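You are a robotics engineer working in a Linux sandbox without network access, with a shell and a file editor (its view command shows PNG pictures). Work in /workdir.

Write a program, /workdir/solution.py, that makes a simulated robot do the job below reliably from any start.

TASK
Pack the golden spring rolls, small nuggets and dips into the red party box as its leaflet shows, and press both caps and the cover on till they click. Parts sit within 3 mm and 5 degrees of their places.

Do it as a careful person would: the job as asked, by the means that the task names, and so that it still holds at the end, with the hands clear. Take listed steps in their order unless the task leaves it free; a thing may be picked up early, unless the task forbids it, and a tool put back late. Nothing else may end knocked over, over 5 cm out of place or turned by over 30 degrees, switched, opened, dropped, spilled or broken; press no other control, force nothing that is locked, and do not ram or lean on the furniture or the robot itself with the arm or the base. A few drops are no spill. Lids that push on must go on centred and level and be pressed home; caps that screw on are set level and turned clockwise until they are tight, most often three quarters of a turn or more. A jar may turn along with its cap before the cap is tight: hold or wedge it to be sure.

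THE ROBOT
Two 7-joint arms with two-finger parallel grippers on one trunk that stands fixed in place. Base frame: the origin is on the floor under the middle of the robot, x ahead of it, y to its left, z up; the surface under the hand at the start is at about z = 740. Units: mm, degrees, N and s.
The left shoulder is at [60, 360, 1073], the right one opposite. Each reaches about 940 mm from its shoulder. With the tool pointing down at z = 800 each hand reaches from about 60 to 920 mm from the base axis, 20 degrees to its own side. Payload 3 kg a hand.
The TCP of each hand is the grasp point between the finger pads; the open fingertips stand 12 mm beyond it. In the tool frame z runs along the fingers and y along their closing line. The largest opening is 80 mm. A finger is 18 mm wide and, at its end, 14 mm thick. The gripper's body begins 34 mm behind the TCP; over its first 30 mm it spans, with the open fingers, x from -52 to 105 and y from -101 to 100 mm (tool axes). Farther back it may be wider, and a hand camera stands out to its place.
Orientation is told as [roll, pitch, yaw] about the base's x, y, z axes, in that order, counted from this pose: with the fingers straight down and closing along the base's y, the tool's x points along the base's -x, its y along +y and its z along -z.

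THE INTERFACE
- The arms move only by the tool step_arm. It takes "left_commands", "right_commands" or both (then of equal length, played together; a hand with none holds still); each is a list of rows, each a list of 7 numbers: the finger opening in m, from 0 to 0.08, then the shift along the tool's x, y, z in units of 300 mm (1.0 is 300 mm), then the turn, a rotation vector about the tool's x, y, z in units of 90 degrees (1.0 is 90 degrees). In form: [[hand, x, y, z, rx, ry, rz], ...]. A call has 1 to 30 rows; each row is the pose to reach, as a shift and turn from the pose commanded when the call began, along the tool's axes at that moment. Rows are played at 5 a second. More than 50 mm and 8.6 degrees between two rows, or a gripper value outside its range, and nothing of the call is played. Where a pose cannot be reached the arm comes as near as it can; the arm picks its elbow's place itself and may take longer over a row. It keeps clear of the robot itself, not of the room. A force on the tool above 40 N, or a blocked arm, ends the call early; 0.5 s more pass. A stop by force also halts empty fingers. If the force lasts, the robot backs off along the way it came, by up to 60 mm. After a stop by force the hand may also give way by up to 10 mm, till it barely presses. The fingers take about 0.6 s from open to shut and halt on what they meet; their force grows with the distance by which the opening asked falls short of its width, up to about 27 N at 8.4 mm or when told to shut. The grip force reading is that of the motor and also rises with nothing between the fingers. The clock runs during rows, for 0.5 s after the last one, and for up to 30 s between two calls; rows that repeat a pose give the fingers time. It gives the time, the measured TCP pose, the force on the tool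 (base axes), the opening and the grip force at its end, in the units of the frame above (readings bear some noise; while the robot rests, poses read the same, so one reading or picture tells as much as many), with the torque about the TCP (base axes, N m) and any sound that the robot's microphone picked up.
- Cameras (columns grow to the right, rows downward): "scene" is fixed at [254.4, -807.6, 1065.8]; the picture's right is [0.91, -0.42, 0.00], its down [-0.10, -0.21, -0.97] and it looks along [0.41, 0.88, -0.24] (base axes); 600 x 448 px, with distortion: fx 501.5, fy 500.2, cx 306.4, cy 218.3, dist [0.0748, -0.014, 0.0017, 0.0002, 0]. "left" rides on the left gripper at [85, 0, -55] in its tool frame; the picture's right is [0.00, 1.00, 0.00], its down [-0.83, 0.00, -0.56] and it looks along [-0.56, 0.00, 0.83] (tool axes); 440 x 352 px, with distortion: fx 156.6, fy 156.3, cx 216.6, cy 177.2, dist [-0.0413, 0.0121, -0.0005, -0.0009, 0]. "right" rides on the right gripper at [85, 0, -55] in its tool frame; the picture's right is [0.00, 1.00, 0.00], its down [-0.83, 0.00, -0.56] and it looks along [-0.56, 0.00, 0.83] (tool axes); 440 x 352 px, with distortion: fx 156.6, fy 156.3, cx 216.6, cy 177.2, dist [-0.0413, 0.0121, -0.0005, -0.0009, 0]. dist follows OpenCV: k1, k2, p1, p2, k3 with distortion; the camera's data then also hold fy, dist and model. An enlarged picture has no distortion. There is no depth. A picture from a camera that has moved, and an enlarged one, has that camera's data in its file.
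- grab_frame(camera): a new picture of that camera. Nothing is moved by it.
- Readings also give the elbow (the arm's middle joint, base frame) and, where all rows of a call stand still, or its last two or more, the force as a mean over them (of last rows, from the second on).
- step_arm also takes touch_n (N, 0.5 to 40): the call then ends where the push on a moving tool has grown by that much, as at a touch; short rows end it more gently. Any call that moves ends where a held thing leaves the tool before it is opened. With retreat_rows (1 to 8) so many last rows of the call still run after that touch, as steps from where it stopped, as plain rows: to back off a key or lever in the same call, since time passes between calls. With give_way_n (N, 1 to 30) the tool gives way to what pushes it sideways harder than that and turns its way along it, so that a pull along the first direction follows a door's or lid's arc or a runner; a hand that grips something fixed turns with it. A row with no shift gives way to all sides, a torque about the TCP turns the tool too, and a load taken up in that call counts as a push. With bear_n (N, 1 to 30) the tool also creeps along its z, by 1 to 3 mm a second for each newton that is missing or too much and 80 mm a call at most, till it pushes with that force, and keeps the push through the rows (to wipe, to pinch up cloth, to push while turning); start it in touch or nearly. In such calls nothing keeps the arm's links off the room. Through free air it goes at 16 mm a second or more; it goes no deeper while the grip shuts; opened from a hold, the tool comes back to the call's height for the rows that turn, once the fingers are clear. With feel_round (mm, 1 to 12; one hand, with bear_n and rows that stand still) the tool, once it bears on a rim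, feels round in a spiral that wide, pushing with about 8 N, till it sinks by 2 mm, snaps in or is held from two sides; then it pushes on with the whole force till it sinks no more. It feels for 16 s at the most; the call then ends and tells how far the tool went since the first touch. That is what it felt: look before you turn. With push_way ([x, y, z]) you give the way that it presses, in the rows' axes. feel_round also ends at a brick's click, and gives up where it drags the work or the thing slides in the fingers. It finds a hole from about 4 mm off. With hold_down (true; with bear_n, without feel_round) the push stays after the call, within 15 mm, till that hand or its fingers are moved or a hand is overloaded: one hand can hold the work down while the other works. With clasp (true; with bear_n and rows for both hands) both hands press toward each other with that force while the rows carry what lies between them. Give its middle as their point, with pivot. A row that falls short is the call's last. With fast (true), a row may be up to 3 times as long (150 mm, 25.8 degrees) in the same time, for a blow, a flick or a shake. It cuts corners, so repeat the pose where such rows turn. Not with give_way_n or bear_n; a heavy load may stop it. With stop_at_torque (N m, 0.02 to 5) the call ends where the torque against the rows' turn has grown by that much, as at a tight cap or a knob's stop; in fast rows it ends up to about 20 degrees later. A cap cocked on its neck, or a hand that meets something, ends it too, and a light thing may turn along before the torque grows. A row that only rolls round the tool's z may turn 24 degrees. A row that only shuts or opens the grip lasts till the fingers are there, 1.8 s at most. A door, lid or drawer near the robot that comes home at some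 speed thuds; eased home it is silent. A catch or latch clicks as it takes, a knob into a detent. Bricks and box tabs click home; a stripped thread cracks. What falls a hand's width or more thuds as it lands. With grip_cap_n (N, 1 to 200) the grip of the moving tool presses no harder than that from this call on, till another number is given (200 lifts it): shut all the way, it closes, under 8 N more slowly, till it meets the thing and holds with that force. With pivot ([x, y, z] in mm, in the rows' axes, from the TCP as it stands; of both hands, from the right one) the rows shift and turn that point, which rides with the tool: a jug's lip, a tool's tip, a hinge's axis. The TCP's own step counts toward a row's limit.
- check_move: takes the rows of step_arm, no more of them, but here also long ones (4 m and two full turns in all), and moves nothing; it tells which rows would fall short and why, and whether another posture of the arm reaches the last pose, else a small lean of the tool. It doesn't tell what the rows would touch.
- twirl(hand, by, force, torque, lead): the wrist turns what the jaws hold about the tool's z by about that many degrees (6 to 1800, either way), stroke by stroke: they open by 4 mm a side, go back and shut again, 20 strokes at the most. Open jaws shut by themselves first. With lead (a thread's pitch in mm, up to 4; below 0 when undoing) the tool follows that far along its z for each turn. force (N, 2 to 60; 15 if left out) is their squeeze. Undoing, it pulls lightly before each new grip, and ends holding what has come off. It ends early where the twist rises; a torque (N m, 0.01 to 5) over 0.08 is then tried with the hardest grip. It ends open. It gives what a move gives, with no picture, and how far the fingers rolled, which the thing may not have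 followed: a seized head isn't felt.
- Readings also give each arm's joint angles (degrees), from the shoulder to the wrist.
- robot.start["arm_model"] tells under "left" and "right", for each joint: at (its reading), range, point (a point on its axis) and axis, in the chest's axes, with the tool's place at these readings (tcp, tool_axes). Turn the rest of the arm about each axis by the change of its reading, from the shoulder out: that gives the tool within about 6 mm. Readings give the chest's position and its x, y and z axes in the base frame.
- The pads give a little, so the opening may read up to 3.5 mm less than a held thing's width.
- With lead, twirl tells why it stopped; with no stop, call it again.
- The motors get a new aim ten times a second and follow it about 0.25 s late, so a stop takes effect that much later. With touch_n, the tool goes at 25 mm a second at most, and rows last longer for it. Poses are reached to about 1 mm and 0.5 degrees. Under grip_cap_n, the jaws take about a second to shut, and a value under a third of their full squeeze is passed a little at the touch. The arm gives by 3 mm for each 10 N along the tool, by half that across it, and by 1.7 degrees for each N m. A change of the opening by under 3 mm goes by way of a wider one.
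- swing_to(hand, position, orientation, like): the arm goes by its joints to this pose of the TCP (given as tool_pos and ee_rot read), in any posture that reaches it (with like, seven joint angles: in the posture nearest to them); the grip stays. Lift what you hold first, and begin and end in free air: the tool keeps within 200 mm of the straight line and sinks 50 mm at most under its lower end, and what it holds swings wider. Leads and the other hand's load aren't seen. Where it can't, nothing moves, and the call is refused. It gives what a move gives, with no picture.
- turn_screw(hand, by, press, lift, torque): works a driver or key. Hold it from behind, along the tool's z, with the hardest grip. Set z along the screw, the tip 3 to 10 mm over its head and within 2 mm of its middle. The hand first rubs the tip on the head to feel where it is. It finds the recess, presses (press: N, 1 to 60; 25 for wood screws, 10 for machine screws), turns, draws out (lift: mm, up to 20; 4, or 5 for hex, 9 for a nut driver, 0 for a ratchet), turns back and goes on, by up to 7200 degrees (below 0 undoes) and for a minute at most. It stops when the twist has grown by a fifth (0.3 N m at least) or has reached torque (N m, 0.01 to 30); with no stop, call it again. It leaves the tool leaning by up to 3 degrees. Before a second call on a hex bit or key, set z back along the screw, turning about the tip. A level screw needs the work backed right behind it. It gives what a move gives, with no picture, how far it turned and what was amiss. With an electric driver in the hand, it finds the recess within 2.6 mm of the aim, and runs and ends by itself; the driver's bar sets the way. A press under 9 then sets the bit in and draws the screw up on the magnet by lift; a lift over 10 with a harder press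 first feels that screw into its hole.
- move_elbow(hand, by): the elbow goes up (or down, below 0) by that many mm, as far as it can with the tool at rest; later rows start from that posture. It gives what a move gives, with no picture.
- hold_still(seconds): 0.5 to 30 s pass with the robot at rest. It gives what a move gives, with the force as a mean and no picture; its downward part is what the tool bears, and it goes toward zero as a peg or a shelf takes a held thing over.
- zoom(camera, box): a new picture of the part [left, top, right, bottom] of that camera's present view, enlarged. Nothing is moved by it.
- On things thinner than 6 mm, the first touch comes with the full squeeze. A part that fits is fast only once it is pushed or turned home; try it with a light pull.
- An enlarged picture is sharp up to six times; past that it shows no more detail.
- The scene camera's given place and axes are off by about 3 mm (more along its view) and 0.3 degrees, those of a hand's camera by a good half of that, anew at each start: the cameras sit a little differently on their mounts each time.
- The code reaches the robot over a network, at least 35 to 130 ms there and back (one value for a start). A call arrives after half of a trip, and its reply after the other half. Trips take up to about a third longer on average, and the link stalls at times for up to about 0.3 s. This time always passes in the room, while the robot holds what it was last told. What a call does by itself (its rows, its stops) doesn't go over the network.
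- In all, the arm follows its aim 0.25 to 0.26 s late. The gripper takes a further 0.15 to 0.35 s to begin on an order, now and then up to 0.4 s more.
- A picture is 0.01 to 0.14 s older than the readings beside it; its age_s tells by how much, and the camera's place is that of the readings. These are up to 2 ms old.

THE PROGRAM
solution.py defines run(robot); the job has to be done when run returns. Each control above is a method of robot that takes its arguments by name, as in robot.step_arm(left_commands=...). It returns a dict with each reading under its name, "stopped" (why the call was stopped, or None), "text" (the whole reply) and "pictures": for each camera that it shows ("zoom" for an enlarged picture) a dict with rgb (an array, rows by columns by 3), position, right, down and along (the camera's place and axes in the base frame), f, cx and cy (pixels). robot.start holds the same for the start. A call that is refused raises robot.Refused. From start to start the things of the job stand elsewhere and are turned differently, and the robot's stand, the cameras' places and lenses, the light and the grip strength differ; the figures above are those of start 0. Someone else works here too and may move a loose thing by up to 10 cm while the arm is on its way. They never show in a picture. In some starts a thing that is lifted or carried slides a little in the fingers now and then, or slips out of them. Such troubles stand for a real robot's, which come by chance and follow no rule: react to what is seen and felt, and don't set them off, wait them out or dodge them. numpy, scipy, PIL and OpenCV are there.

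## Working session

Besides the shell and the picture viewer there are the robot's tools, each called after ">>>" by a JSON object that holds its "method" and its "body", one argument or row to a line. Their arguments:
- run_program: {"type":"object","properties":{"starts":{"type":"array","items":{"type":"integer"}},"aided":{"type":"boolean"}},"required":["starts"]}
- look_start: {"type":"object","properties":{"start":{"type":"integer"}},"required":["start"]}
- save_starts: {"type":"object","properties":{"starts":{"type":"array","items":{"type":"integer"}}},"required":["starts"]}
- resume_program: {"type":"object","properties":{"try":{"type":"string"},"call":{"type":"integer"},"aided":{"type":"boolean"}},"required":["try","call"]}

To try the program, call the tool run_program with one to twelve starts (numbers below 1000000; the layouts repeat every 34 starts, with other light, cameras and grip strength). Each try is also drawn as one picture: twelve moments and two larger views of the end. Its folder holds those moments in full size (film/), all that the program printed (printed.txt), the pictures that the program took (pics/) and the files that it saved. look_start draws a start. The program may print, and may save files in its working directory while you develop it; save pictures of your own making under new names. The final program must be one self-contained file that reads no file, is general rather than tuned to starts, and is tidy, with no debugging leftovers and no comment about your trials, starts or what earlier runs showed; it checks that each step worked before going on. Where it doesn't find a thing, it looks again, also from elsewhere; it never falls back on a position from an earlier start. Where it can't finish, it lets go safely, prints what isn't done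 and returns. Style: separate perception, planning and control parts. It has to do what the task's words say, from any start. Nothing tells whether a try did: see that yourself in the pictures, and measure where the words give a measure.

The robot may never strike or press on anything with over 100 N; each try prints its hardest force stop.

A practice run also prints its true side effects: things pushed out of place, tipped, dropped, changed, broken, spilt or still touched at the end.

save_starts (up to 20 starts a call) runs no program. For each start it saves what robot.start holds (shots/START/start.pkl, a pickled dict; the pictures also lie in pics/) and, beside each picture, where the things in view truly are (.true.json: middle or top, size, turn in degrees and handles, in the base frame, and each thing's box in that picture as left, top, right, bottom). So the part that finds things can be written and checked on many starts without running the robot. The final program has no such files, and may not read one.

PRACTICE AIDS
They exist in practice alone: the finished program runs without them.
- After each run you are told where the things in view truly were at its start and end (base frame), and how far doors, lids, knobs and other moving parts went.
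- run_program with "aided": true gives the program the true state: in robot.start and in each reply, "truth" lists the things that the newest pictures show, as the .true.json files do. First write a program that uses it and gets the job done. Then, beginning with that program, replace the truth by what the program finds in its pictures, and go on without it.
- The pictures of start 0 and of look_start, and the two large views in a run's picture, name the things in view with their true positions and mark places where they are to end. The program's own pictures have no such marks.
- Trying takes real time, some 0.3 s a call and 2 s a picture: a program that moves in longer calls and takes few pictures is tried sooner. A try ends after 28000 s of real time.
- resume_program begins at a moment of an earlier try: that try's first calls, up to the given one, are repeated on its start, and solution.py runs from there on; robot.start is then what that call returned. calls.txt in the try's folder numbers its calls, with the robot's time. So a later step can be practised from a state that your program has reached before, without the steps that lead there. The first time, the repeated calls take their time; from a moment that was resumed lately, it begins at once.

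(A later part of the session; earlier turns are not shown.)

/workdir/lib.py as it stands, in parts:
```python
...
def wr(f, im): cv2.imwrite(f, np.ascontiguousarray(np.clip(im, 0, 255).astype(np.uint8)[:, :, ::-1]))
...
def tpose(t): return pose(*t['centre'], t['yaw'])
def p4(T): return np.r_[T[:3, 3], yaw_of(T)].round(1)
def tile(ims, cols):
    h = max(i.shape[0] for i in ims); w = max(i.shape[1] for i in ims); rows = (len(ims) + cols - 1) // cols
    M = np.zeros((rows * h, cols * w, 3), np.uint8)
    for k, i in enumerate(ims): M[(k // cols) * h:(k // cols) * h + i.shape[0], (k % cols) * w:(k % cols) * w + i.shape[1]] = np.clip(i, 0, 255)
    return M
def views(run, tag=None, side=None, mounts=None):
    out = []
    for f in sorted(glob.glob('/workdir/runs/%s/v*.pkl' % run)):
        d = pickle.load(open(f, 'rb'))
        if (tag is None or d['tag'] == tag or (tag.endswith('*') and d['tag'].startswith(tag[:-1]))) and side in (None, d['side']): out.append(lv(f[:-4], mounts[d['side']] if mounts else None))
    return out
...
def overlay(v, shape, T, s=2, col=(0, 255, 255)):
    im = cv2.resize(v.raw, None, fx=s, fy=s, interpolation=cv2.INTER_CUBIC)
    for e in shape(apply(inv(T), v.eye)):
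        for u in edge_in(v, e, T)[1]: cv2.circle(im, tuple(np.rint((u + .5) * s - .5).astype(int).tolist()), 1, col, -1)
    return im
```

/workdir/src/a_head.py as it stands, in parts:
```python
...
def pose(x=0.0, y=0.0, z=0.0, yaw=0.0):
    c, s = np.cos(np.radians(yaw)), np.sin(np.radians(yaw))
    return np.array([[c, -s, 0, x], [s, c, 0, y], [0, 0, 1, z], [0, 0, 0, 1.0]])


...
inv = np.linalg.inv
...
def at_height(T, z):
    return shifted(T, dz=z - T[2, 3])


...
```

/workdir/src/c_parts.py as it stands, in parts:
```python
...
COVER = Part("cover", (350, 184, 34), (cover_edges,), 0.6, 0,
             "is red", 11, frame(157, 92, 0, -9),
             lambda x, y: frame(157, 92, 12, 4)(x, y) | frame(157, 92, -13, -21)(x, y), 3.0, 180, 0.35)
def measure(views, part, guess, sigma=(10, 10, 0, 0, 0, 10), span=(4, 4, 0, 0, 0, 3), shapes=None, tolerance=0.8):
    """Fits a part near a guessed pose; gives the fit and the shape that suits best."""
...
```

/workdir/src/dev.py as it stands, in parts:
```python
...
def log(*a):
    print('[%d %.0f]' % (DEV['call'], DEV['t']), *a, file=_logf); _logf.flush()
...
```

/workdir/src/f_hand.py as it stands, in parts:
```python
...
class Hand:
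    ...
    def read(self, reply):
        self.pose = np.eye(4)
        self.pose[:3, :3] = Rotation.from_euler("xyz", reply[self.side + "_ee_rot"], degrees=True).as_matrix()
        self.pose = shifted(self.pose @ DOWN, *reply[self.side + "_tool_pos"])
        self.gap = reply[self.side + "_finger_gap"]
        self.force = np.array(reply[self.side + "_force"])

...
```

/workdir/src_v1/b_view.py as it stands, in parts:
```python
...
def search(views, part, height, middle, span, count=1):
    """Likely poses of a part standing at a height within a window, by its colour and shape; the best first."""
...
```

>>> {"method": "run_program", "body": {
  "starts": [34,37,39,40],
  "aided": true
}}

```text
start 34: the program ran to its end; ended at 1128 s after 664 calls; force stops 0; side effects: none; picture: runs/013_start34/film.png
truly, at the start (base frame, mm): party box middle [557.0, 101.0, 766.0], turned -81.0 degrees; gold divider middle [552.0, 340.0, 768.0], turned -102.0 degrees; gold divider middle [546.0, 310.0, 768.0], turned -102.0 degrees; roll rack middle [751.0, 271.0, 749.0], turned 3.0 degrees; golden spring roll middle [503.0, -166.0, 755.0], turned 13.0 degrees; golden spring roll middle [515.0, -213.0, 755.0], turned 8.0 degrees; golden spring roll middle [520.0, -261.0, 755.0], turned 12.0 degrees; golden spring roll middle [532.0, -307.0, 755.0], turned 7.0 degrees; small nugget middle [601.0, -157.0, 754.0], turned 18.0 degrees; small nugget middle [612.0, -220.0, 754.0], turned 0.0 degrees; small nugget middle [624.0, -283.0, 754.0], turned 14.0 degrees; small nugget middle [668.0, -145.0, 754.0], turned 4.0 degrees; small nugget middle [679.0, -208.0, 754.0], turned 22.0 degrees; small nugget middle [691.0, -271.0, 754.0], turned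 7.0 degrees; chili dip cup middle [725.0, 114.0, 756.0], turned -82.0 degrees; mustard dip cup middle [739.0, -35.0, 756.0], turned -117.0 degrees
truly, at the end (base frame, mm): party box middle [560.0, 101.0, 766.0], turned -82.0 degrees; gold divider middle [572.0, 20.0, 766.0], turned -82.0 degrees; gold divider middle [555.0, 132.0, 766.0], turned -82.0 degrees; roll rack middle [545.0, 191.0, 753.0], turned 98.0 degrees; golden spring roll middle [602.0, 200.0, 763.0], turned -82.0 degrees; golden spring roll middle [564.0, 196.0, 763.0], turned -81.0 degrees; golden spring roll middle [490.0, 184.0, 764.0], turned -82.0 degrees; golden spring roll middle [527.0, 189.0, 763.0], turned -82.0 degrees; small nugget middle [623.0, 57.0, 754.0], turned 8.0 degrees; small nugget middle [559.0, 104.0, 754.0], turned 8.0 degrees; small nugget middle [511.0, 40.0, 754.0], turned 10.0 degrees; small nugget middle [567.0, 47.0, 754.0], turned 8.0 degrees; small nugget middle [616.0, 112.0, 754.0], turned 9.0 degrees; small nugget middle [503.0, 95.0, 754.0], turned 9.0 degrees; dip cup cap middle [536.0, -22.0, 775.0], turned -144.0 degrees; dip cup cap middle [618.0, -10.0, 775.0], turned -90.0 degrees

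start 37: the program ran to its end; ended at 1188 s after 665 calls; force stops 0; side effects: none; picture: runs/013_start37/film.png
truly, at the start (base frame, mm): party box middle [579.0, 99.0, 766.0], turned -90.0 degrees; gold divider middle [558.0, 333.0, 768.0], turned -94.0 degrees; gold divider middle [556.0, 303.0, 768.0], turned -94.0 degrees; roll rack middle [761.0, 190.0, 749.0], turned 0.0 degrees; golden spring roll middle [551.0, -123.0, 755.0], turned -1.0 degrees; golden spring roll middle [551.0, -171.0, 755.0], turned -6.0 degrees; golden spring roll middle [544.0, -218.0, 755.0], turned -2.0 degrees; golden spring roll middle [544.0, -266.0, 755.0], turned -7.0 degrees; small nugget middle [648.0, -138.0, 754.0], turned 4.0 degrees; small nugget middle [644.0, -201.0, 754.0], turned -14.0 degrees; small nugget middle [639.0, -265.0, 754.0], turned 0.0 degrees; small nugget middle [716.0, -143.0, 754.0], turned -10.0 degrees; small nugget middle [711.0, -206.0, 754.0], turned 8.0 degrees; small nugget middle [707.0, -270.0, 754.0], turned -7.0 degrees; chili dip cup middle [736.0, 61.0, 756.0], turned -97.0 degrees; mustard dip cup middle [752.0, -32.0, 756.0], turned -76.0 degrees
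truly, at the end (base frame, mm): party box middle [577.0, 102.0, 766.0], turned -90.0 degrees; gold divider middle [577.0, 134.0, 766.0], turned -90.0 degrees; gold divider middle [576.0, 20.0, 766.0], turned -90.0 degrees; roll rack middle [577.0, 195.0, 753.0], turned -90.0 degrees; golden spring roll middle [597.0, 194.0, 763.0], turned -90.0 degrees; golden spring roll middle [558.0, 194.0, 763.0], turned -90.0 degrees; golden spring roll middle [634.0, 194.0, 763.0], turned -90.0 degrees; golden spring roll middle [520.0, 194.0, 763.0], turned -90.0 degrees; small nugget middle [521.0, 104.0, 754.0], turned 0.0 degrees; small nugget middle [520.0, 49.0, 754.0], turned 0.0 degrees; small nugget middle [634.0, 49.0, 754.0], turned 1.0 degrees; small nugget middle [578.0, 50.0, 754.0], turned 0.0 degrees; small nugget middle [634.0, 104.0, 754.0], turned 1.0 degrees; small nugget middle [576.0, 105.0, 754.0], turned 1.0 degrees; dip cup cap middle [619.0, -14.0, 775.0], turned -63.0 degrees; dip cup cap middle [535.0, -15.0, 775.0], turned 4.0 degrees

start 39: the program ran to its end; ended at 1285 s after 724 calls; force stops 0; side effects: none; picture: runs/013_start39/film.png
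truly, at the start (base frame, mm): party box middle [574.0, 125.0, 766.0], turned -94.0 degrees; gold divider middle [692.0, 342.0, 768.0], turned -91.0 degrees; gold divider middle [692.0, 312.0, 768.0], turned -91.0 degrees; roll rack middle [764.0, 203.0, 749.0], turned 0.0 degrees; golden spring roll middle [508.0, -103.0, 755.0], turned -2.0 degrees; golden spring roll middle [507.0, -151.0, 755.0], turned -7.0 degrees; golden spring roll middle [500.0, -198.0, 755.0], turned -3.0 degrees; golden spring roll middle [499.0, -247.0, 755.0], turned -8.0 degrees; small nugget middle [605.0, -119.0, 754.0], turned 3.0 degrees; small nugget middle [599.0, -183.0, 754.0], turned -15.0 degrees; small nugget middle [594.0, -247.0, 754.0], turned -1.0 degrees; small nugget middle [672.0, -125.0, 754.0], turned -11.0 degrees; small nugget middle [667.0, -188.0, 754.0], turned 7.0 degrees; small nugget middle [662.0, -252.0, 754.0], turned -8.0 degrees; chili dip cup middle [743.0, 71.0, 756.0], turned -90.0 degrees; mustard dip cup middle [777.0, -91.0, 756.0], turned -121.0 degrees
truly, at the end (base frame, mm): party box middle [573.0, 125.0, 766.0], turned -94.0 degrees; gold divider middle [566.0, 44.0, 766.0], turned -94.0 degrees; gold divider middle [575.0, 157.0, 766.0], turned -94.0 degrees; roll rack middle [579.0, 217.0, 753.0], turned -95.0 degrees; golden spring roll middle [599.0, 216.0, 763.0], turned -95.0 degrees; golden spring roll middle [561.0, 217.0, 763.0], turned -95.0 degrees; golden spring roll middle [636.0, 213.0, 763.0], turned -95.0 degrees; golden spring roll middle [522.0, 220.0, 763.0], turned -94.0 degrees; small nugget middle [625.0, 69.0, 754.0], turned -5.0 degrees; small nugget middle [569.0, 73.0, 754.0], turned -5.0 degrees; small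 nugget middle [512.0, 78.0, 754.0], turned -4.0 degrees; small nugget middle [574.0, 127.0, 754.0], turned -4.0 degrees; small nugget middle [630.0, 124.0, 754.0], turned -4.0 degrees; small nugget middle [516.0, 132.0, 754.0], turned -4.0 degrees; dip cup cap middle [606.0, 6.0, 775.0], turned -46.0 degrees; dip cup cap middle [522.0, 12.0, 775.0], turned -77.0 degrees

start 40: the program ran to its end; ended at 1161 s after 668 calls; force stops 0; side effects: none; picture: runs/013_start40/film.png
truly, at the start (base frame, mm): party box middle [579.0, 115.0, 766.0], turned -92.0 degrees; gold divider middle [654.0, 345.0, 768.0], turned -95.0 degrees; gold divider middle [651.0, 315.0, 768.0], turned -95.0 degrees; roll rack middle [761.0, 183.0, 749.0], turned -4.0 degrees; golden spring roll middle [493.0, -113.0, 755.0], turned -12.0 degrees; golden spring roll middle [484.0, -160.0, 755.0], turned -17.0 degrees; golden spring roll middle [469.0, -206.0, 755.0], turned -13.0 degrees; golden spring roll middle [459.0, -253.0, 755.0], turned -18.0 degrees; small nugget middle [586.0, -145.0, 754.0], turned -7.0 degrees; small nugget middle [570.0, -207.0, 754.0], turned -25.0 degrees; small nugget middle [553.0, -269.0, 754.0], turned -11.0 degrees; small nugget middle [652.0, -163.0, 754.0], turned -21.0 degrees; small nugget middle [635.0, -224.0, 754.0], turned -3.0 degrees; small nugget middle [619.0, -286.0, 754.0], turned -18.0 degrees; chili dip cup middle [759.0, 56.0, 756.0], turned -79.0 degrees; mustard dip cup middle [766.0, -31.0, 756.0], turned -93.0 degrees
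truly, at the end (base frame, mm): party box middle [580.0, 115.0, 766.0], turned -92.0 degrees; gold divider middle [581.0, 147.0, 766.0], turned -92.0 degrees; gold divider middle [578.0, 33.0, 766.0], turned -92.0 degrees; roll rack middle [583.0, 208.0, 753.0], turned -92.0 degrees; golden spring roll middle [526.0, 208.0, 763.0], turned -92.0 degrees; golden spring roll middle [564.0, 208.0, 763.0], turned -92.0 degrees; golden spring roll middle [640.0, 205.0, 763.0], turned -92.0 degrees; golden spring roll middle [602.0, 207.0, 763.0], turned -92.0 degrees; small nugget middle [635.0, 60.0, 754.0], turned -3.0 degrees; small nugget middle [523.0, 119.0, 754.0], turned -2.0 degrees; small nugget middle [580.0, 117.0, 754.0], turned -1.0 degrees; small nugget middle [522.0, 64.0, 754.0], turned -2.0 degrees; small nugget middle [638.0, 115.0, 754.0], turned -1.0 degrees; small nugget middle [579.0, 62.0, 754.0], turned -2.0 degrees; dip cup cap middle [532.0, 0.0, 775.0], turned -174.0 degrees; dip cup cap middle [618.0, -4.0, 775.0], turned -45.0 degrees
```

View /workdir/runs/013_start34/film.png

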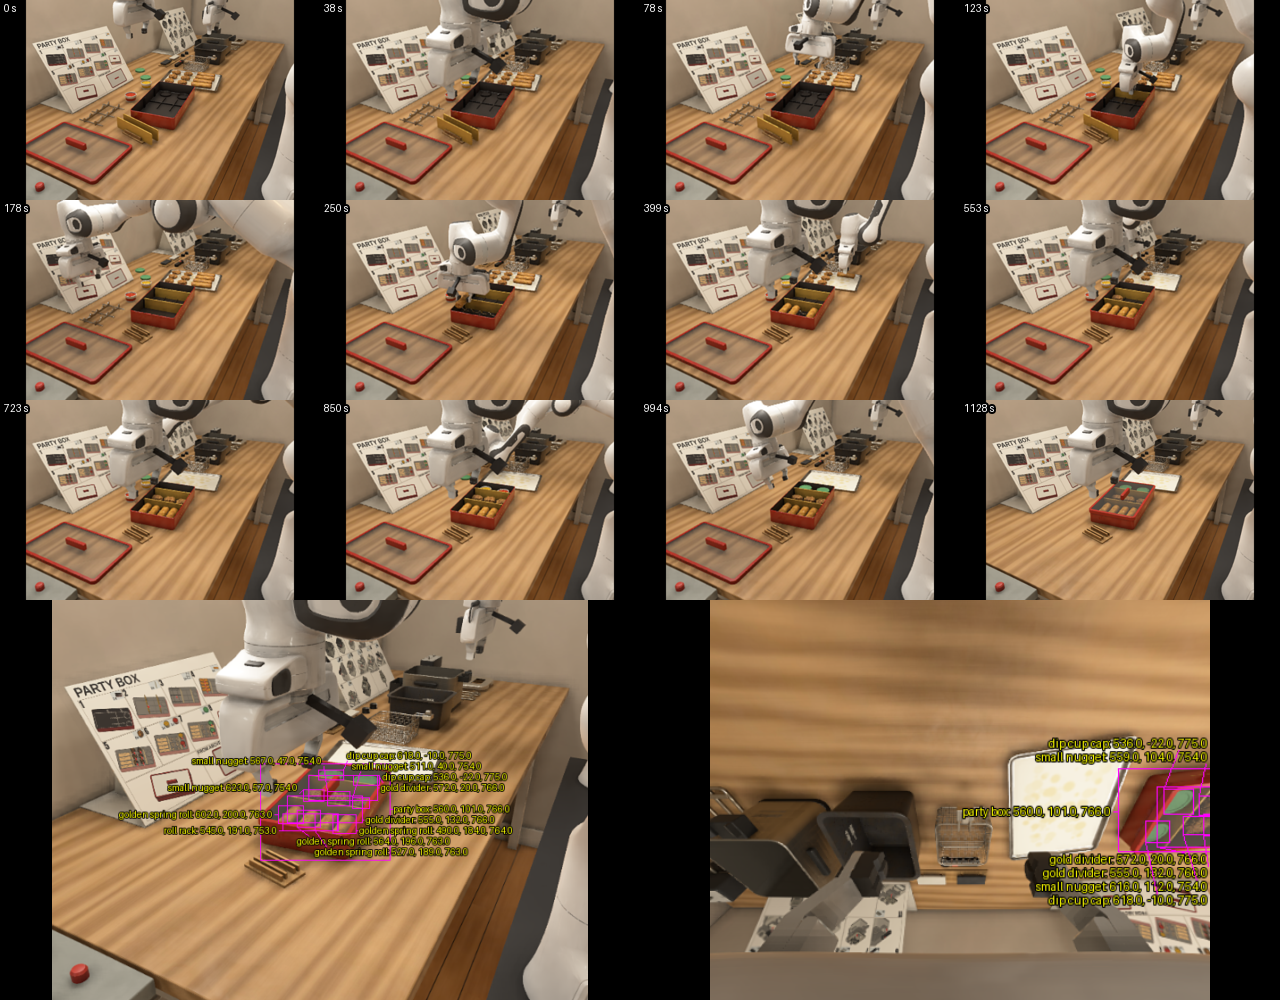

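```bash
cd /workdir && for r in runs/013_*; do echo "## $r"; cat $r/printed.txt | head; grep -E "CAUGHT|LOST|FAILED|NUDGE|SURVEY|PRESS|around|draw|fetch|follow|heard|reach|left the" $r/log.txt | cut -c1-170; done
```

```text
## runs/013_start34
[2 0] SURVEY
[464 784]   PICK FAILED [-0.  -0.2  0.3 -0.3 -0.   0. ] [ 0.4 -0.2  0. ]
[468 789]   around chili dip [[704.1, 41.7]]
[495 833]   draw right [ 883.5 -227.2  763.4 -170.8] [ 844.1 -233.5  763.4 -170.8] 45.19557154839333
[508 869]   fetch right [ 862.6 -231.1  738.8 -170. ] [ 600.9 -157.   744.  -170. ] [ 0.  0. 18.  0. 30.  0.]
[552 940]    ! ['heard: snap', 'stopped in row 13 (right hand): TOUCH no']
[576 975]    ! ['heard: snap', 'stopped in row 13 (right hand): TOUCH no']
[607 1019]   NUDGE [-1.9  0.2  0.  -0.1]
[654 1106]   follow box v141 [-0.1  0.2  0.  -0.3] 0.81 [0.8 0.5 0.4] T[-0.2 -0.7  0.  -0.3] t0
[657 1114]    ! ['heard: snap', 'stopped in row 7 (left hand): TOUCH now ']
## runs/013_start37
[2 0] SURVEY
[76 143]    ! ['stopped in row 4 (left hand): the held thing left the tool; the commanded pose is now the measured one']
[77 144]   LOST 0.0 [556.8 333.5 860.3  -4.3]
[79 146]   around divider [[561.1, 332.7]]
[272 499]   NUDGE [0.1 0.  0.  4.2]
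[464 838]   draw right [ 858.1 -152.5  764.2 -165.4] [ 838.7 -157.6  764.2 -165.4] 54.49196020728505
[478 874]   fetch right [ 856.9 -151.7  739.  -170. ] [ 647.8 -137.9  744.  -170. ] [ 0.  0. 18.  0. 30.  0.]
[517 937]    ! ['heard: snap', 'stopped in row 13 (right hand): TOUCH no']
[525 947]   draw right [ 865.1 -228.7  763.8 -170.7] [ 843.9 -232.1  763.8 -170.7] 62.80432635013176
[538 982]   fetch right [ 862.1 -228.4  738.7 -170. ] [ 648.4 -138.8  744.  -170. ] [ 0.  0. 18.  0. 30.  0.]
[584 1055]    ! ['heard: snap', 'stopped in row 13 (right hand): TOUCH no']
[643 1153]   follow box v144 [ 0.  -0.2  0.   0.3] 0.80 [0.8 0.5 0.4] T[-0.   0.   0.   0.2] t0
[658 1174]    ! ['heard: snap']
## runs/013_start39
[2 0] SURVEY
[156 290]   NUDGE [-0.1 -2.2  0.  -0.4]
[478 861]   PICK FAILED [-0.4 -0.   0.1 -0.1  0.1  0.1] [ 0.   0.5 -0.8]
[482 867]   around chili dip [[713.6, -17.0]]
[523 940]    ! ['heard: snap', 'stopped in row 13 (right hand): TOUCH no']
[531 951]   draw right [ 877.5 -224.9  764.3 -170.6] [ 844.  -230.5  764.3 -170.6] 50.73599775415926
[543 986]   fetch right [ 862.  -226.2  739.5 -170. ] [ 604.2 -119.5  744.  -170. ] [ 0.  0. 18.  0. 30.  0.]
[584 1060]   CAUGHT (0, 0) 20.800000000000068
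[587 1065]   CAUGHT (1.8, 0) 18.700000000000045
[593 1072]   CAUGHT (-1.8, 0) 19.100000000000023
[599 1080]   CAUGHT (0, 1.8) 18.40000000000009
[604 1086]   CAUGHT (0, -1.8) 18.600000000000023
[610 1094]   CAUGHT (3.6, 0) 18.100000000000023
[613 1098]   CAUGHT (-3.6, 0) 19.100000000000023
[617 1103]   CAUGHT (0, 3.6) 18.600000000000023
[620 1108]   CAUGHT (0, -3.6) 18.200000000000045
[620 1108]   PUT FAILED True [522.6   4.5 804.  -60.9]
[630 1127]   around cap [[604.6, -118.6]]
[649 1160]   follow box v116 [-10.6  -0.8   0.    0.4] 0.98 [0.8 0.5 0.3] T[1.  0.4 0.  0.5] t0
[657 1173]    ! ['heard: snap', 'stopped in row 13 (left hand): TOUCH now']
[712 1260]   follow box v146 [-0.3  0.4  0.  -0. ] 0.83 [0.8 0.6 0.4] T[ 0.6 -0.3  0.   0.5] t0
[717 1271]    ! ['heard: snap', 'stopped in row 8 (left hand): TOUCH now ']
## runs/013_start40
[2 0] SURVEY
[156 286]   NUDGE [-1.1 -2.1  0.  -0.1]
[368 670]   NUDGE [ 0.6 -1.8  0.   0.6]
[498 890]   fetch right [ 857.2 -265.3  738.7 -170. ] [ 585.7 -146.5  744.  -170. ] [ 0.  0. 18.  0. 30.  0.]
[542 963]    ! ['heard: snap', 'stopped in row 12 (right hand): TOUCH no']
[571 1004]    ! ['heard: snap', 'stopped in row 12 (right hand): TOUCH no']
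[628 1095]   PICK FAILED [ 0.1  0.8  0.   0.  -0.2  0.3] [-0.3  0.   0.9]
[632 1100]   around cover [[764.6, 490.7]]
[646 1123]   follow box v142 [-0.  -0.3  0.  -0. ] 0.85 [0.8 0.6 0.4] T[-0.1  0.1  0.   0.2] t0
[661 1145]    ! ['heard: snap']
```

```bash
cd /workdir && awk -F'[][ ]' '$2>=523 && $2<=665' runs/013_start39/log.txt | cut -c1-190 | grep -v "TOUCH"
```

```text
[523 940]   descend [-0.8  0.  -0.2 -0.1 -0.1  0. ] [ 0.6  0.3 -0.3]
[524 941]   let go 59.5 [-0.1  0.1  0.7]
[528 947]   box v103 [-0.2  0.6  0.  -0.1] 0.98 0.98 [0.8 0.5 0.3] T[ 0.2  0.6  0.  -0.5] t0
[529 947]   CHECK v104 [ 0.3 -0.4  0.  -0. ] 1.00 1 T?
[529 947] == cap (116.9, -42.5, 30, 214, 0.0)
[531 951]   close cap v105 1.00 [ 896.  -221.9  739.3   -0. ] 1.00 0 T?
[531 951] plan None
[531 951]   draw right [ 877.5 -224.9  764.3 -170.6] [ 844.  -230.5  764.3 -170.6] 50.73599775415926
[536 968]   descend [ 1.   0.5 -0.1  0.2  0.1 -0.1] [ 0.  -0.5 -0.6]
[538 976]   drag end [ 0.5 -0.6 -0.5  0.1  0.  -0.2] [ 0.5 -0.6  4.7]
[543 986]   close cap v106 1.00 [ 862.  -226.2  739.5   -0. ] 1.00 0 T?
[543 986] plan None
[543 986]   fetch right [ 862.  -226.2  739.5 -170. ] [ 604.2 -119.5  744.  -170. ] [ 0.  0. 18.  0. 30.  0.]
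[546 994]   over z 739.8 0.17
[546 994]   over v107 [ 861.7 -226.   740.    -0. ] 1.00 T? alone 1.00 [ 0.   0.2  0.  -0. ]
[549 1000]   descend [-0.2  0.   0.3 -0.  -0.2  0. ] [-0.2 -0.4 -0.1]
[550 1002]   gap 55.8 [ 0.  -1.2  0.1]
[558 1016]   descend [ 0.9 -0.1  1.  -0.   0.   0.1] [0.2 0.4 0.3]
[559 1017]   let go 58.9 [0.3 0.  0.4]
[564 1027]   close cap v108 1.00 [ 606.1 -118.5  742.8   -0. ] 1.00 0 T?
[564 1027] plan ('left', array([ 606.1, -118.5,  758.8,  -60. ]), array([520.9,  13. , 786. , -60.5]))
[567 1036]   over z 742.6 0.19
[567 1036]   over v109 [ 605.9 -118.3  744.    -0. ] 0.96 T? alone 0.99 [-0.4  0.6  0.  -0. ]
[572 1045]   descend [ 0.4 -0.2  0.2  0.   0.4 -0. ] [-1.3  0.   0.6]
[573 1048]   gap 56.1 [ 0.  -0.6 -0.4]
[577 1052]   box v110 [10.8  1.   0.  -0.4] 0.54 0.68 [3.  1.9 1.3] T[-10.6  -0.5   0.   -0.1] t0
[577 1052]   held T?
[578 1052]   cup v111 [ -1.8   1.5 -26.    0. ] 0.19
[584 1060]   descend [  0.9   0.1 -20.8   0.2  -0.2   0. ] [0.6 0.3 0. ]
[584 1060]   CAUGHT (0, 0) 20.800000000000068
[587 1065]   descend [  0.1   0.4 -18.7  -0.1  -0.1   0. ] [0.8 0.4 0.3]
[587 1065]   CAUGHT (1.8, 0) 18.700000000000045
[593 1072]   descend [  0.8  -0.9 -19.1  -0.1  -0.    0. ] [0.2 0.2 0.9]
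[593 1072]   CAUGHT (-1.8, 0) 19.100000000000023
[599 1080]   descend [ -0.1  -0.  -18.4   0.   -0.1   0. ] [-0.5  0.2  1.3]
[599 1080]   CAUGHT (0, 1.8) 18.40000000000009
[604 1086]   descend [  0.2  -1.5 -18.6   0.   -0.1   0. ] [-0.6  1.3  0.3]
[604 1086]   CAUGHT (0, -1.8) 18.600000000000023
[610 1094]   descend [ -0.5   1.1 -18.1   0.5  -0.1   0. ] [-0.7  0.2  0. ]
[610 1094]   CAUGHT (3.6, 0) 18.100000000000023
[613 1098]   descend [ -0.6  -0.1 -19.1   0.   -0.1   0. ] [0.7 0.2 0.1]
[613 1098]   CAUGHT (-3.6, 0) 19.100000000000023
[617 1103]   descend [  1.   -1.1 -18.6  -0.1  -0.1   0. ] [0.4 0.  0.3]
[617 1103]   CAUGHT (0, 3.6) 18.600000000000023
[620 1108]   descend [  0.6  -0.6 -18.2   0.   -0.1   0. ] [0.4 0.3 0.5]
[620 1108]   CAUGHT (0, -3.6) 18.200000000000045
[620 1108]   PUT FAILED True [522.6   4.5 804.  -60.9]
[624 1115]   descend [ 0.9 -1.1  0.7 -0.1  0.2 -0.1] [0.5 0.1 0.2]
[625 1117]   let go 59.1 [-0.6  0.   0.2]
[630 1127]   around cap [[604.6, -118.6]]
[632 1129]   close cap v113 1.00 [ 604.8 -118.4  742.5   -0. ] 1.00 0 T?
[632 1129] plan ('left', array([ 604.8, -118.4,  758.5,  -60. ]), array([520.2,   2.5, 786. , -60.9]))
[635 1138]   over z 742.9 0.19
[635 1138]   over v114 [ 604.6 -118.2  744.    -0. ] 0.96 T? alone 0.99 [-0.5  0.2  0.  -0. ]
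[642 1149]   descend [-0.1 -0.4 -0.3  0.   0.  -0. ] [ 0.8 -0.4  1.1]
[643 1151]   gap 56.1 [-0.3 -0.3 -0.5]
[647 1156]   box v115 [ 1.1 -0.4  0.   0.4] 0.43 0.45 [3.2 1.8 1.3] T[-10.7   0.1   0.    0.4] t0
[649 1160]   follow box v116 [-10.6  -0.8   0.    0.4] 0.98 [0.8 0.5 0.3] T[1.  0.4 0.  0.5] t0
[651 1164]   cup v117 [ -0.6   0.8 -26.    0. ] 1.00
[657 1173]   descend [ 0.1  1.1 -0.2  0.   0.3 -0. ] [-0.4 -0.4 -0.2]
[658 1175]   let go 58.9 [ 1.1  0.  -0.1]
[662 1181]   box v118 [0.7 0.4 0.  0.1] 0.94 0.94 [0.7 0.5 0.3] T[0.4 0.  0.  0.4] t0
[663 1181]   CHECK v119 [-0.1 -0.2  0.   0. ] 1.00 1 T?
[663 1181] == review
[665 1184]   box v120 [-0.5 -0.   0.  -0.1] 1.00 1.00 [0.9 0.7 0.4] T[0.9 0.  0.  0.5] t0
```

```bash
cd /workdir && cat > stat.py <<'EOF'
import sys,re,glob,numpy as np
np.set_printoptions(precision=2,suppress=True,linewidth=200)
def vec(s): return np.array([float(x) for x in re.findall(r'-?\d+\.?\d*',s)])
rows={}
for r in sorted(glob.glob('runs/%s*'%sys.argv[1])):
    L=open(r+'/log.txt').read().split('\n'); part=''
    for k,l in enumerate(L):
        if '] ==' in l: part=l.split()[3]
        m=re.search(r'  box (v\d+) (\[.*?\]) (\S+) (\S+) (\[.*?\]) (T\[.*?\]|T\?)',l)
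        if m:
            hover='CHECK' not in L[k+1]
            e=vec(m[6]) if '[' in m[6] else np.zeros(4)
            rows.setdefault((part,hover),[]).append((float(m[3]),float(m[4]),*vec(m[5])[:2],np.hypot(*e[:2]),np.hypot(*vec(m[2])[:2])))
for k,v in rows.items():
    v=np.array(v); print(k,len(v),'near min %.2f wide min %.2f spread max %.1f %.1f err mean %.1f max %.1f change max %.1f'%(v[:,0].min(),v[:,1].min(),v[:,2].max(),v[:,3].max(),v[:,4].mean(),v[:,4].max(),v[:,5].max()))
EOF
python3 stat.py 013; for r in runs/013_*; do echo "## $r"; sed -n '/== review/,$p' $r/log.txt | grep CHECK | cut -c1-120; done
```

```text
('divider', True) 8 near min 0.89 wide min 0.89 spread max 1.0 0.6 err mean 0.4 max 0.6 change max 0.9
('divider', False) 8 near min 0.85 wide min 0.85 spread max 0.9 0.5 err mean 0.5 max 0.7 change max 0.9
('rack', True) 4 near min 0.82 wide min 0.82 spread max 1.2 0.8 err mean 0.6 max 0.7 change max 0.9
('rack', False) 4 near min 0.93 wide min 0.93 spread max 0.9 0.6 err mean 0.5 max 0.7 change max 1.0
('roll', True) 16 near min 0.65 wide min 0.65 spread max 2.8 1.4 err mean 0.7 max 1.6 change max 0.9
('roll', False) 18 near min 0.95 wide min 0.95 spread max 1.0 0.7 err mean 0.5 max 1.1 change max 1.3
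('nugget', True) 24 near min 0.72 wide min 0.72 spread max 1.4 1.0 err mean 0.6 max 1.4 change max 1.0
('nugget', False) 26 near min 0.77 wide min 0.77 spread max 1.0 0.7 err mean 0.5 max 1.2 change max 1.4
('mustard', True) 4 near min 0.72 wide min 0.72 spread max 1.0 0.6 err mean 0.9 max 1.2 change max 1.2
('mustard', False) 4 near min 0.98 wide min 0.98 spread max 0.9 0.7 err mean 0.7 max 0.9 change max 0.9
('chili', True) 4 near min 0.80 wide min 0.76 spread max 2.9 1.9 err mean 0.9 max 1.6 change max 2.3
('chili', False) 4 near min 0.93 wide min 0.93 spread max 1.0 0.6 err mean 0.6 max 1.3 change max 1.8
('cap', True) 9 near min 0.43 wide min 0.45 spread max 3.3 1.9 err mean 2.9 max 10.7 change max 10.8
('cap', False) 8 near min 0.81 wide min 0.81 spread max 0.9 0.7 err mean 0.4 max 0.9 change max 2.9
('review', False) 49 near min 0.82 wide min 0.82 spread max 1.0 0.7 err mean 0.4 max 0.9 change max 0.8
('cover', False) 4 near min 0.61 wide min 0.61 spread max 0.8 0.8 err mean 0.4 max 0.6 change max 1.8
## runs/013_start34
[586 991]   CHECK v114 [-0.2 -0.3  0.  -0.8] 0.96 1 T[ 0.4 -0.   0.  -0.4] t0
[589 994]   CHECK v116 [-1.6 -0.4  0.  -0. ] 0.95 1 T[-1.2 -0.4  0.   0.7] t0
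[592 998]   CHECK v118 [-1.   0.7  0.  -0.5] 0.93 1 T[-0.5  0.2  1.  -0.2] t7
[595 1002]   CHECK v120 [-0.7 -0.9  0.  -0.9] 0.95 1 T[ 0.1 -1.4  0.  -0.2] t0
[598 1006]   CHECK v122 [0.9 0.4 0.  0.3] 0.86 1 T[ 1.2 -0.2 -0.5  0.5] t0
[601 1011]   CHECK v124 [-0.   0.1  0.   0.6] 0.88 1 T[ 0.2 -0.3 -0.5 -0.4] t0
[604 1015]   CHECK v126 [-0.4  1.   0.  -0.4] 0.86 1 T[ 0.1  0.4 -0.5 -0.3] t0
[607 1019]   CHECK v128 [-1.9  0.2  0.  -0.1] 0.88 1 T[-1.1 -0.3 -0.5  0.7] t0
[621 1047]   CHECK v130 [-0.6 -0.9  0.  -0.7] 0.88 1 T[-0.2 -0.7 -0.5 -0.2] t0
[624 1052]   CHECK v132 [-0.8  0.3  0.   0.8] 0.88 1 T[-1.1 -0.6 -0.5  0.7] t0
[627 1056]   CHECK v134 [-0.4  0.2  0.   1. ] 0.88 1 T[-0.2  0.3 -0.5  0.6] t0
[631 1067]   CHECK v136 [-1.2  0.2  0.  -0. ] 1.00 1 T?
[634 1070]   CHECK v138 [-1.   0.1  0.  -0. ] 1.00 1 T?
[663 1122]   CHECK v143 [-1.5  0.2  0.   0. ] 0.49 1 T?
## runs/013_start37
[594 1072]   CHECK v119 [-0.6  0.1  0.  -0.1] 1.00 1 T[-0.8 -0.   0.   0.3] t0
[597 1076]   CHECK v121 [ 0.1  0.6  0.  -0.5] 0.95 1 T[0.6 0.5 0.  0.3] t0
[600 1079]   CHECK v123 [ 0.3  0.3  0.  -0.1] 0.96 1 T[0.9 0.4 0.  0.3] t0
[603 1083]   CHECK v125 [ 0.3 -0.1  0.   0.5] 0.98 1 T[0.5 0.3 0.  0.3] t0
[606 1087]   CHECK v127 [-0.2 -0.1  0.   0.6] 0.83 1 T[-0.1  0.3 -0.5  1.3] t0
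[609 1091]   CHECK v129 [ 0.5 -0.2  0.   0.3] 0.89 1 T[ 0.2  0.2 -0.5  0.3] t0
[612 1095]   CHECK v131 [-0.5  0.3  0.   1.6] 0.86 1 T[-0.  -0.2 -0.5  1.3] t0
[615 1099]   CHECK v133 [ 0.8  0.9  0.  -0.4] 0.88 1 T[ 1.1  0.8 -0.5  0.2] t0
[618 1103]   CHECK v135 [ 0.5 -0.2  0.   1.1] 0.85 1 T[ 0.5 -0.2 -0.5 -0.7] t0
[621 1107]   CHECK v137 [ 0.4 -0.4  0.  -0. ] 0.88 1 T[-0.1 -0.3 -0.5  0.3] t0
[625 1117]   CHECK v139 [ 0.9 -0.6  0.   0. ] 1.00 1 T?
[628 1119]   CHECK v141 [-1.4 -0.4  0.   0. ] 1.00 1 T?
[664 1183]   CHECK v146 [-2.   1.   0.   0.2] 0.49 1 T?
## runs/013_start39
[666 1184]   CHECK v121 [-0.6 -0.5  0.  -0.5] 0.98 1 T[ 0.  -0.1  0.  -0.5] t0
[669 1188]   CHECK v123 [-0.1 -0.2  0.  -0.8] 0.95 1 T[-0.5 -0.1  0.  -0.5] t0
[672 1192]   CHECK v125 [ 0.5 -0.7  0.  -0. ] 0.95 1 T[ 1.4 -1.6  0.   0.6] t0
[675 1196]   CHECK v127 [ 1.  -0.4  0.  -0.3] 0.97 1 T[ 1.5 -0.7  0.  -0.5] t0
[678 1201]   CHECK v129 [0.3 0.1 0.  0.3] 0.84 1 T[-0.1  0.2 -0.5  0.5] t0
[681 1206]   CHECK v131 [-0.3 -0.2  0.   0.2] 0.88 1 T[-0.5  0.3 -0.5 -0.5] t0
[684 1210]   CHECK v133 [ 0.7 -1.1  0.  -0.8] 0.90 1 T[ 0.8 -1.1 -0.5  0.4] t0
[687 1214]   CHECK v135 [ 0.4 -0.4  0.  -0.7] 0.85 1 T[-0.2 -0.1 -0.5 -0.6] t0
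[690 1219]   CHECK v137 [-0.3 -0.5  0.   0.7] 0.82 1 T[-0.8 -0.8 -0.5  0.5] t0
[693 1223]   CHECK v139 [-0.2 -0.1  0.   0.9] 0.88 1 T[-0.6  0.6 -0.5  0.5] t0
[696 1228]   CHECK v141 [0.5 0.  0.  0. ] 1.00 1 T?
[699 1231]   CHECK v143 [ 0.1 -0.2  0.  -0. ] 1.00 1 T?
[723 1279]   CHECK v148 [  -1.6    0.9    0.  -179.8] 0.48 1 T?
## runs/013_start40
[581 1020]   CHECK v114 [   0.4   -0.7    0.  -179.7] 0.99 1 T[-0.1 -0.8  0.   0.2] t0
[584 1023]   CHECK v116 [-0.6 -0.5  0.  -0. ] 0.97 1 T[-0.5 -0.6  0.   0.1] t0
[587 1027]   CHECK v118 [ 1.  -1.   0.  -0.4] 0.94 1 T[ 1.4 -0.6  0.   0.1] t0
[590 1031]   CHECK v120 [-0.5 -0.6  0.   0. ] 0.97 1 T[-0.4 -0.6  0.   0.2] t0
[593 1035]   CHECK v122 [ 0.1 -1.   0.   0.7] 0.82 1 T[-0.1 -0.8 -0.5  1.2] t0
[596 1039]   CHECK v124 [-0.  -0.8  0.  -0.1] 0.87 1 T[-0.   0.  -0.5 -0.9] t0
[599 1044]   CHECK v126 [-0.7 -1.1  0.   0.6] 0.90 1 T[-0.1 -0.9 -0.5  1.2] t0
[602 1048]   CHECK v128 [ 0.8 -0.2  0.  -0.2] 0.84 1 T[ 0.9 -0.6 -0.5  0.2] t0
[605 1054]   CHECK v130 [-0.6 -1.   0.  -0.1] 0.88 1 T[-0.6 -0.8 -0.5  0.2] t0
[608 1058]   CHECK v132 [-0.6 -0.3  0.  -0.6] 0.89 1 T[-0.6  0.  -0.5  0.2] t0
[611 1063]   CHECK v134 [-0.6  0.2  0.   0. ] 1.00 1 T?
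[614 1066]   CHECK v136 [ 0.6  1.1  0.  -0. ] 1.00 1 T?
[667 1155]   CHECK v144 [-2.   1.2  0.   0.2] 0.51 1 T?
```

```bash
cd /workdir && for r in runs/01[13]_*; do echo "## $r"; awk '/== roll/{p=1} /== nugget/{p=0} p' $r/log.txt | grep -E "CHECK|NUDGE" | cut -c1-120 | sed 's/.*CHECK//' ; done; sed -n '/== roll (-91.9, -57/,/== nugget/p' runs/013_start34/log.txt | cut -c1-150
```

```text
## runs/011_start35
 v051 [-0.5 -0.8  0.  -0.9] 0.94 T[-0.5 -1.4  0.  -0.7] t0
 v059 [ 0.  -0.4  0.  -0.5] 0.97 T[-0.1 -0.2  0.   0.2] t0
 v067 [-2.   1.6  0.  -0.8] 0.95 T[-2.4  1.6  1.  -0.8] t8
 v069 [-0.2 -1.3  0.  -0.3] 0.95 T[-0.3 -1.1  0.   0.2] t0
 v077 [ 2.  -1.   0.  -0.9] 0.97 T[ 1.9 -1.3  0.  -0.8] t0
 v079 [ 1.9 -0.1  0.  -0.6] 0.97 T[ 1.2 -0.4  0.  -0.8] t0
 v081 [0.4 0.2 0.  0. ] 0.97 T[-0.  -0.5  0.   0.2] t0
## runs/011_start36
 v050 [-0.2 -1.8  0.   0. ] 0.89 T[-0.6 -1.4  1.  -0.1] t6
 v059 [-0.7  0.7  0.   0. ] 0.97 T[-1.1  0.9  0.  -0.1] t0
 v067 [-0.3  0.7  0.   0.1] 0.96 T[0.1 0.2 1.  0. ] t3
 v075 [ 0.4 -0.   0.  -0.3] 0.97 T[0.5 0.4 0.  0. ] t0
## runs/011_start41
 v071 [-0.4 -3.1  0.   0.3] 0.90 T[-0.4 -3.2  1.   0.5] t10
 v073 [ 0.2  1.4  0.  -0.2] 0.95 T[-0.2  1.9  0.   0.6] t0
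 v081 [-1.5  0.4  0.   0. ] 0.96 T[-1.7  0.8  0.   0.6] t0
 v089 [-0.2  1.1  0.   0.1] 0.96 T[0.  1.8 0.  0.6] t0
 v097 [0.  0.  0.  0.4] 0.93 T[-0.3  0.2  0.   0.7] t0
## runs/011_start48
 v051 [-0.6 -1.1  0.  -0. ] 0.90 T[ 0.  -1.2  1.   0.4] t7
 v059 [ 0.7 -0.2  0.  -0.2] 0.96 T[ 0.6 -0.4  1.   0.4] t1
 v067 [0.6 0.6 0.  0.1] 0.97 T[0.8 0.5 0.  0.5] t0
 v075 [-0.2 -0.2  0.   0.3] 0.97 T[-0.4  0.3  0.   0.5] t0
## runs/013_start34
 v039 [-0.3 -0.3  0.  -0.7] 0.95 1 T[-0.  -0.4  0.  -0.2] t0
 v044 [-1.5 -0.4  0.  -0. ] 0.96 1 T[-1.6  0.2  0.  -0.1] t0
 v049 [-0.5  1.2  0.  -0.5] 0.91 1 T[-0.3  1.1  1.  -0.3] t9
 v054 [-0.6 -0.7  0.  -0.9] 0.96 1 T[ 0.1 -0.6  0.  -1. ] t0
## runs/013_start37
 v042 [-0.7 -1.4  0.  -0.3] 0.99 1 T[-0.7 -1.6  0.   0. ] t0
 v047 [ 0.   0.2  0.  -0.5] 0.96 1 T[ 0.5 -0.2  0.   0.1] t0
 v052 [ 0.3  1.2  0.  -0.3] 0.97 1 T[0.5 0.5 1.  0.2] t5
 v057 [ 0.4 -0.5  0.   0.5] 0.97 1 T[ 0.6 -0.2  0.   0.2] t0
## runs/013_start39
 v038 [-0.1 -2.2  0.  -0.4] 0.93 1 T[-0.6 -2.1  1.  -0.4] t6
[156 290]   NUDGE [-0.1 -2.2  0.  -0.4]
 v040 [-0.5  0.1  0.  -0.1] 0.98 1 T[-0.5 -0.3  0.   0.7] t0
 v045 [-0.  -0.   0.  -0.8] 0.94 1 T[-0.1 -0.3  0.  -0.4] t0
 v050 [  1.2   1.    0.  179.7] 0.97 1 T[ 1.1  0.7  1.  -0.2] t6
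 v055 [ 1.4 -0.2  0.  -0.2] 0.96 1 T[ 1.5 -0.1  0.  -0.3] t0
## runs/013_start40
 v039 [-1.1 -2.1  0.  -0.1] 0.99 1 T[-1.3 -2.2  1.   0.1] t1
[156 286]   NUDGE [-1.1 -2.1  0.  -0.1]
 v041 [ 0.1 -0.5  0.   0.3] 0.97 1 T[-0.3 -1.   0.   0. ] t0
 v046 [-1.1 -0.7  0.  -0.2] 0.97 1 T[-0.7 -1.2  0.   0. ] t0
 v051 [ 0.7  0.8  0.  -0.3] 0.93 1 T[1.  0.7 1.  0.1] t7
 v056 [-0.6 -0.5  0.  -0.1] 0.98 1 T[-0.2 -0.   0.   0.1] t0
[186 322] == roll (-91.9, -57, 11.5, 0, 2.2)
[189 330]   close roll v045 0.91 [ 520.4 -260.9  744.1   12.1] 1.00 4 T[-0.4 -0.  -0.6 -0.1] t0
[189 330] plan ('right', array([ 520.4, -260.9,  764.1, -167.9]), array([487.8, 185.6, 771.5,  98.1]))
[192 338]   over z 744.6 0.16
[192 338]   over v046 [ 520.3 -260.7  744.    12.1] 0.93 T[-0.4 -0.2 -0.5 -0.1] t0 alone 0.91 [-0.6  0.2  0.  -0. ]
[202 351]   descend [-0.2 -0.3 -0.1  0.1  0.3  0. ] [ 0.1  0.3 -0.6]
[203 353]   gap 27.9 [ 0.8 -0.4 -0.8]
[207 360]   box v047 [-0.7  0.5  0.  -0.1] 0.67 0.68 [2.2 1.4 1.2] T[ 1.4 -0.8  0.   0. ] t0
[207 360]   held T[-0.4  0.2 -0.4 -0.2] t0
[214 369]   descend [ 0.6 -0.2 -0.1  0.1  0.3  0.3] [ 0.4  0.  -1.2]
[215 371]   let go 32.0 [ 0.  -0.6 -0.4]
[219 378]   box v048 [ 0.7 -0.   0.   0.3] 0.99 0.99 [0.8 0.6 0.4] T[ 0.7 -0.8  0.  -0.3] t0
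[220 378]   CHECK v049 [-0.5  1.2  0.  -0.5] 0.91 1 T[-0.3  1.1  1.  -0.3] t9
[220 378] == roll (-91.9, -19, 11.5, 0, 0)
[222 384]   close roll v050 0.90 [ 531.7 -307.6  743.9    7.1] 0.97 6 T[ 0.3  0.6 -0.4 -0.1] t0
[222 384] plan ('right', array([ 531.7, -307.6,  763.9, -172.9]), array([525.6, 191. , 771.5,  98.3]))
[225 392]   over z 744.3 0.17
[225 392]   over v051 [ 531.6 -307.5  744.     6.9] 0.96 T[ 0.4  0.5 -0.5  0.1] t0 alone 0.96 [-0.2  0.2  0.  -0.2]
[234 407]   descend [ 0.4 -0.1 -0.5  0.2 -0.2 -0.3] [ 0.3  0.1 -0.3]
[235 409]   gap 28.0 [-0.3 -0.1  0.3]
[239 415]   box v052 [-0.2  0.1  0.   0.1] 0.80 0.80 [2.8 1.3 1.1] T[ 0.9 -0.9  0.  -0.4] t0
[239 415]   held T[-0.4 -0.2 -0.4  0.4] t0
[246 425]   descend [ 0.1 -0.  -0.7  0.1 -0.1 -0.3] [-0.2 -0.4 -0.4]
[247 426]   let go 32.2 [ 0.5  0.1 -0.3]
[252 437]   box v053 [ 0.1 -0.5  0.  -0.4] 1.00 1.00 [0.8 0.5 0.4] T[ 0.8 -0.4  0.   0. ] t0
[253 437]   CHECK v054 [-0.6 -0.7  0.  -0.9] 0.96 1 T[ 0.1 -0.6  0.  -1. ] t0
[253 437] == nugget (-2.6, 56.7, 4, 90, 0.0)
```

```bash
cd /workdir && cat > t20.py <<'EOF'
from lib import *
R=['013_start34','013_start37','013_start39','013_start40']
ims=[]
for r in R:
    vs=views(r,'check cover'); v=vs[-1]; t=[t for t in vs[0].d['truth'] if 'party' in t['name']][0]; B=at_height(tpose(t),740)
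    f,_=measure([v],COVER,B@pose(z=43),(3,3,3,0,0,3),None); print(r,p4(inv(B)@f.pose),f.support)
    for v in views(r,'hover cap'):
        if v.dist is None: continue
        t=[t for t in v.d['truth'] if 'party' in t['name']][0]; B=at_height(tpose(t),740)
        if v.tool[2,3]<900: ims.append(overlay(v,box_edges,B,1))
wr('viz/a.png',tile(ims,3))
v=views('013_start34','check roll')
wr('viz/b.png',tile([x.raw for x in v if x.dist is None][2:8],3))
EOF
python3 t20.py
```

```text
013_start34 [ 0.3 -0.2 42.   0.4] 0.9607843137254902
013_start37 [ 0.2  0.2 41.6  0. ] 1.0
013_start39 [-0.4  0.2 41.8 -0.5] 0.9895833333333334
013_start40 [ 0.1  0.3 41.4 -0. ] 1.0
```

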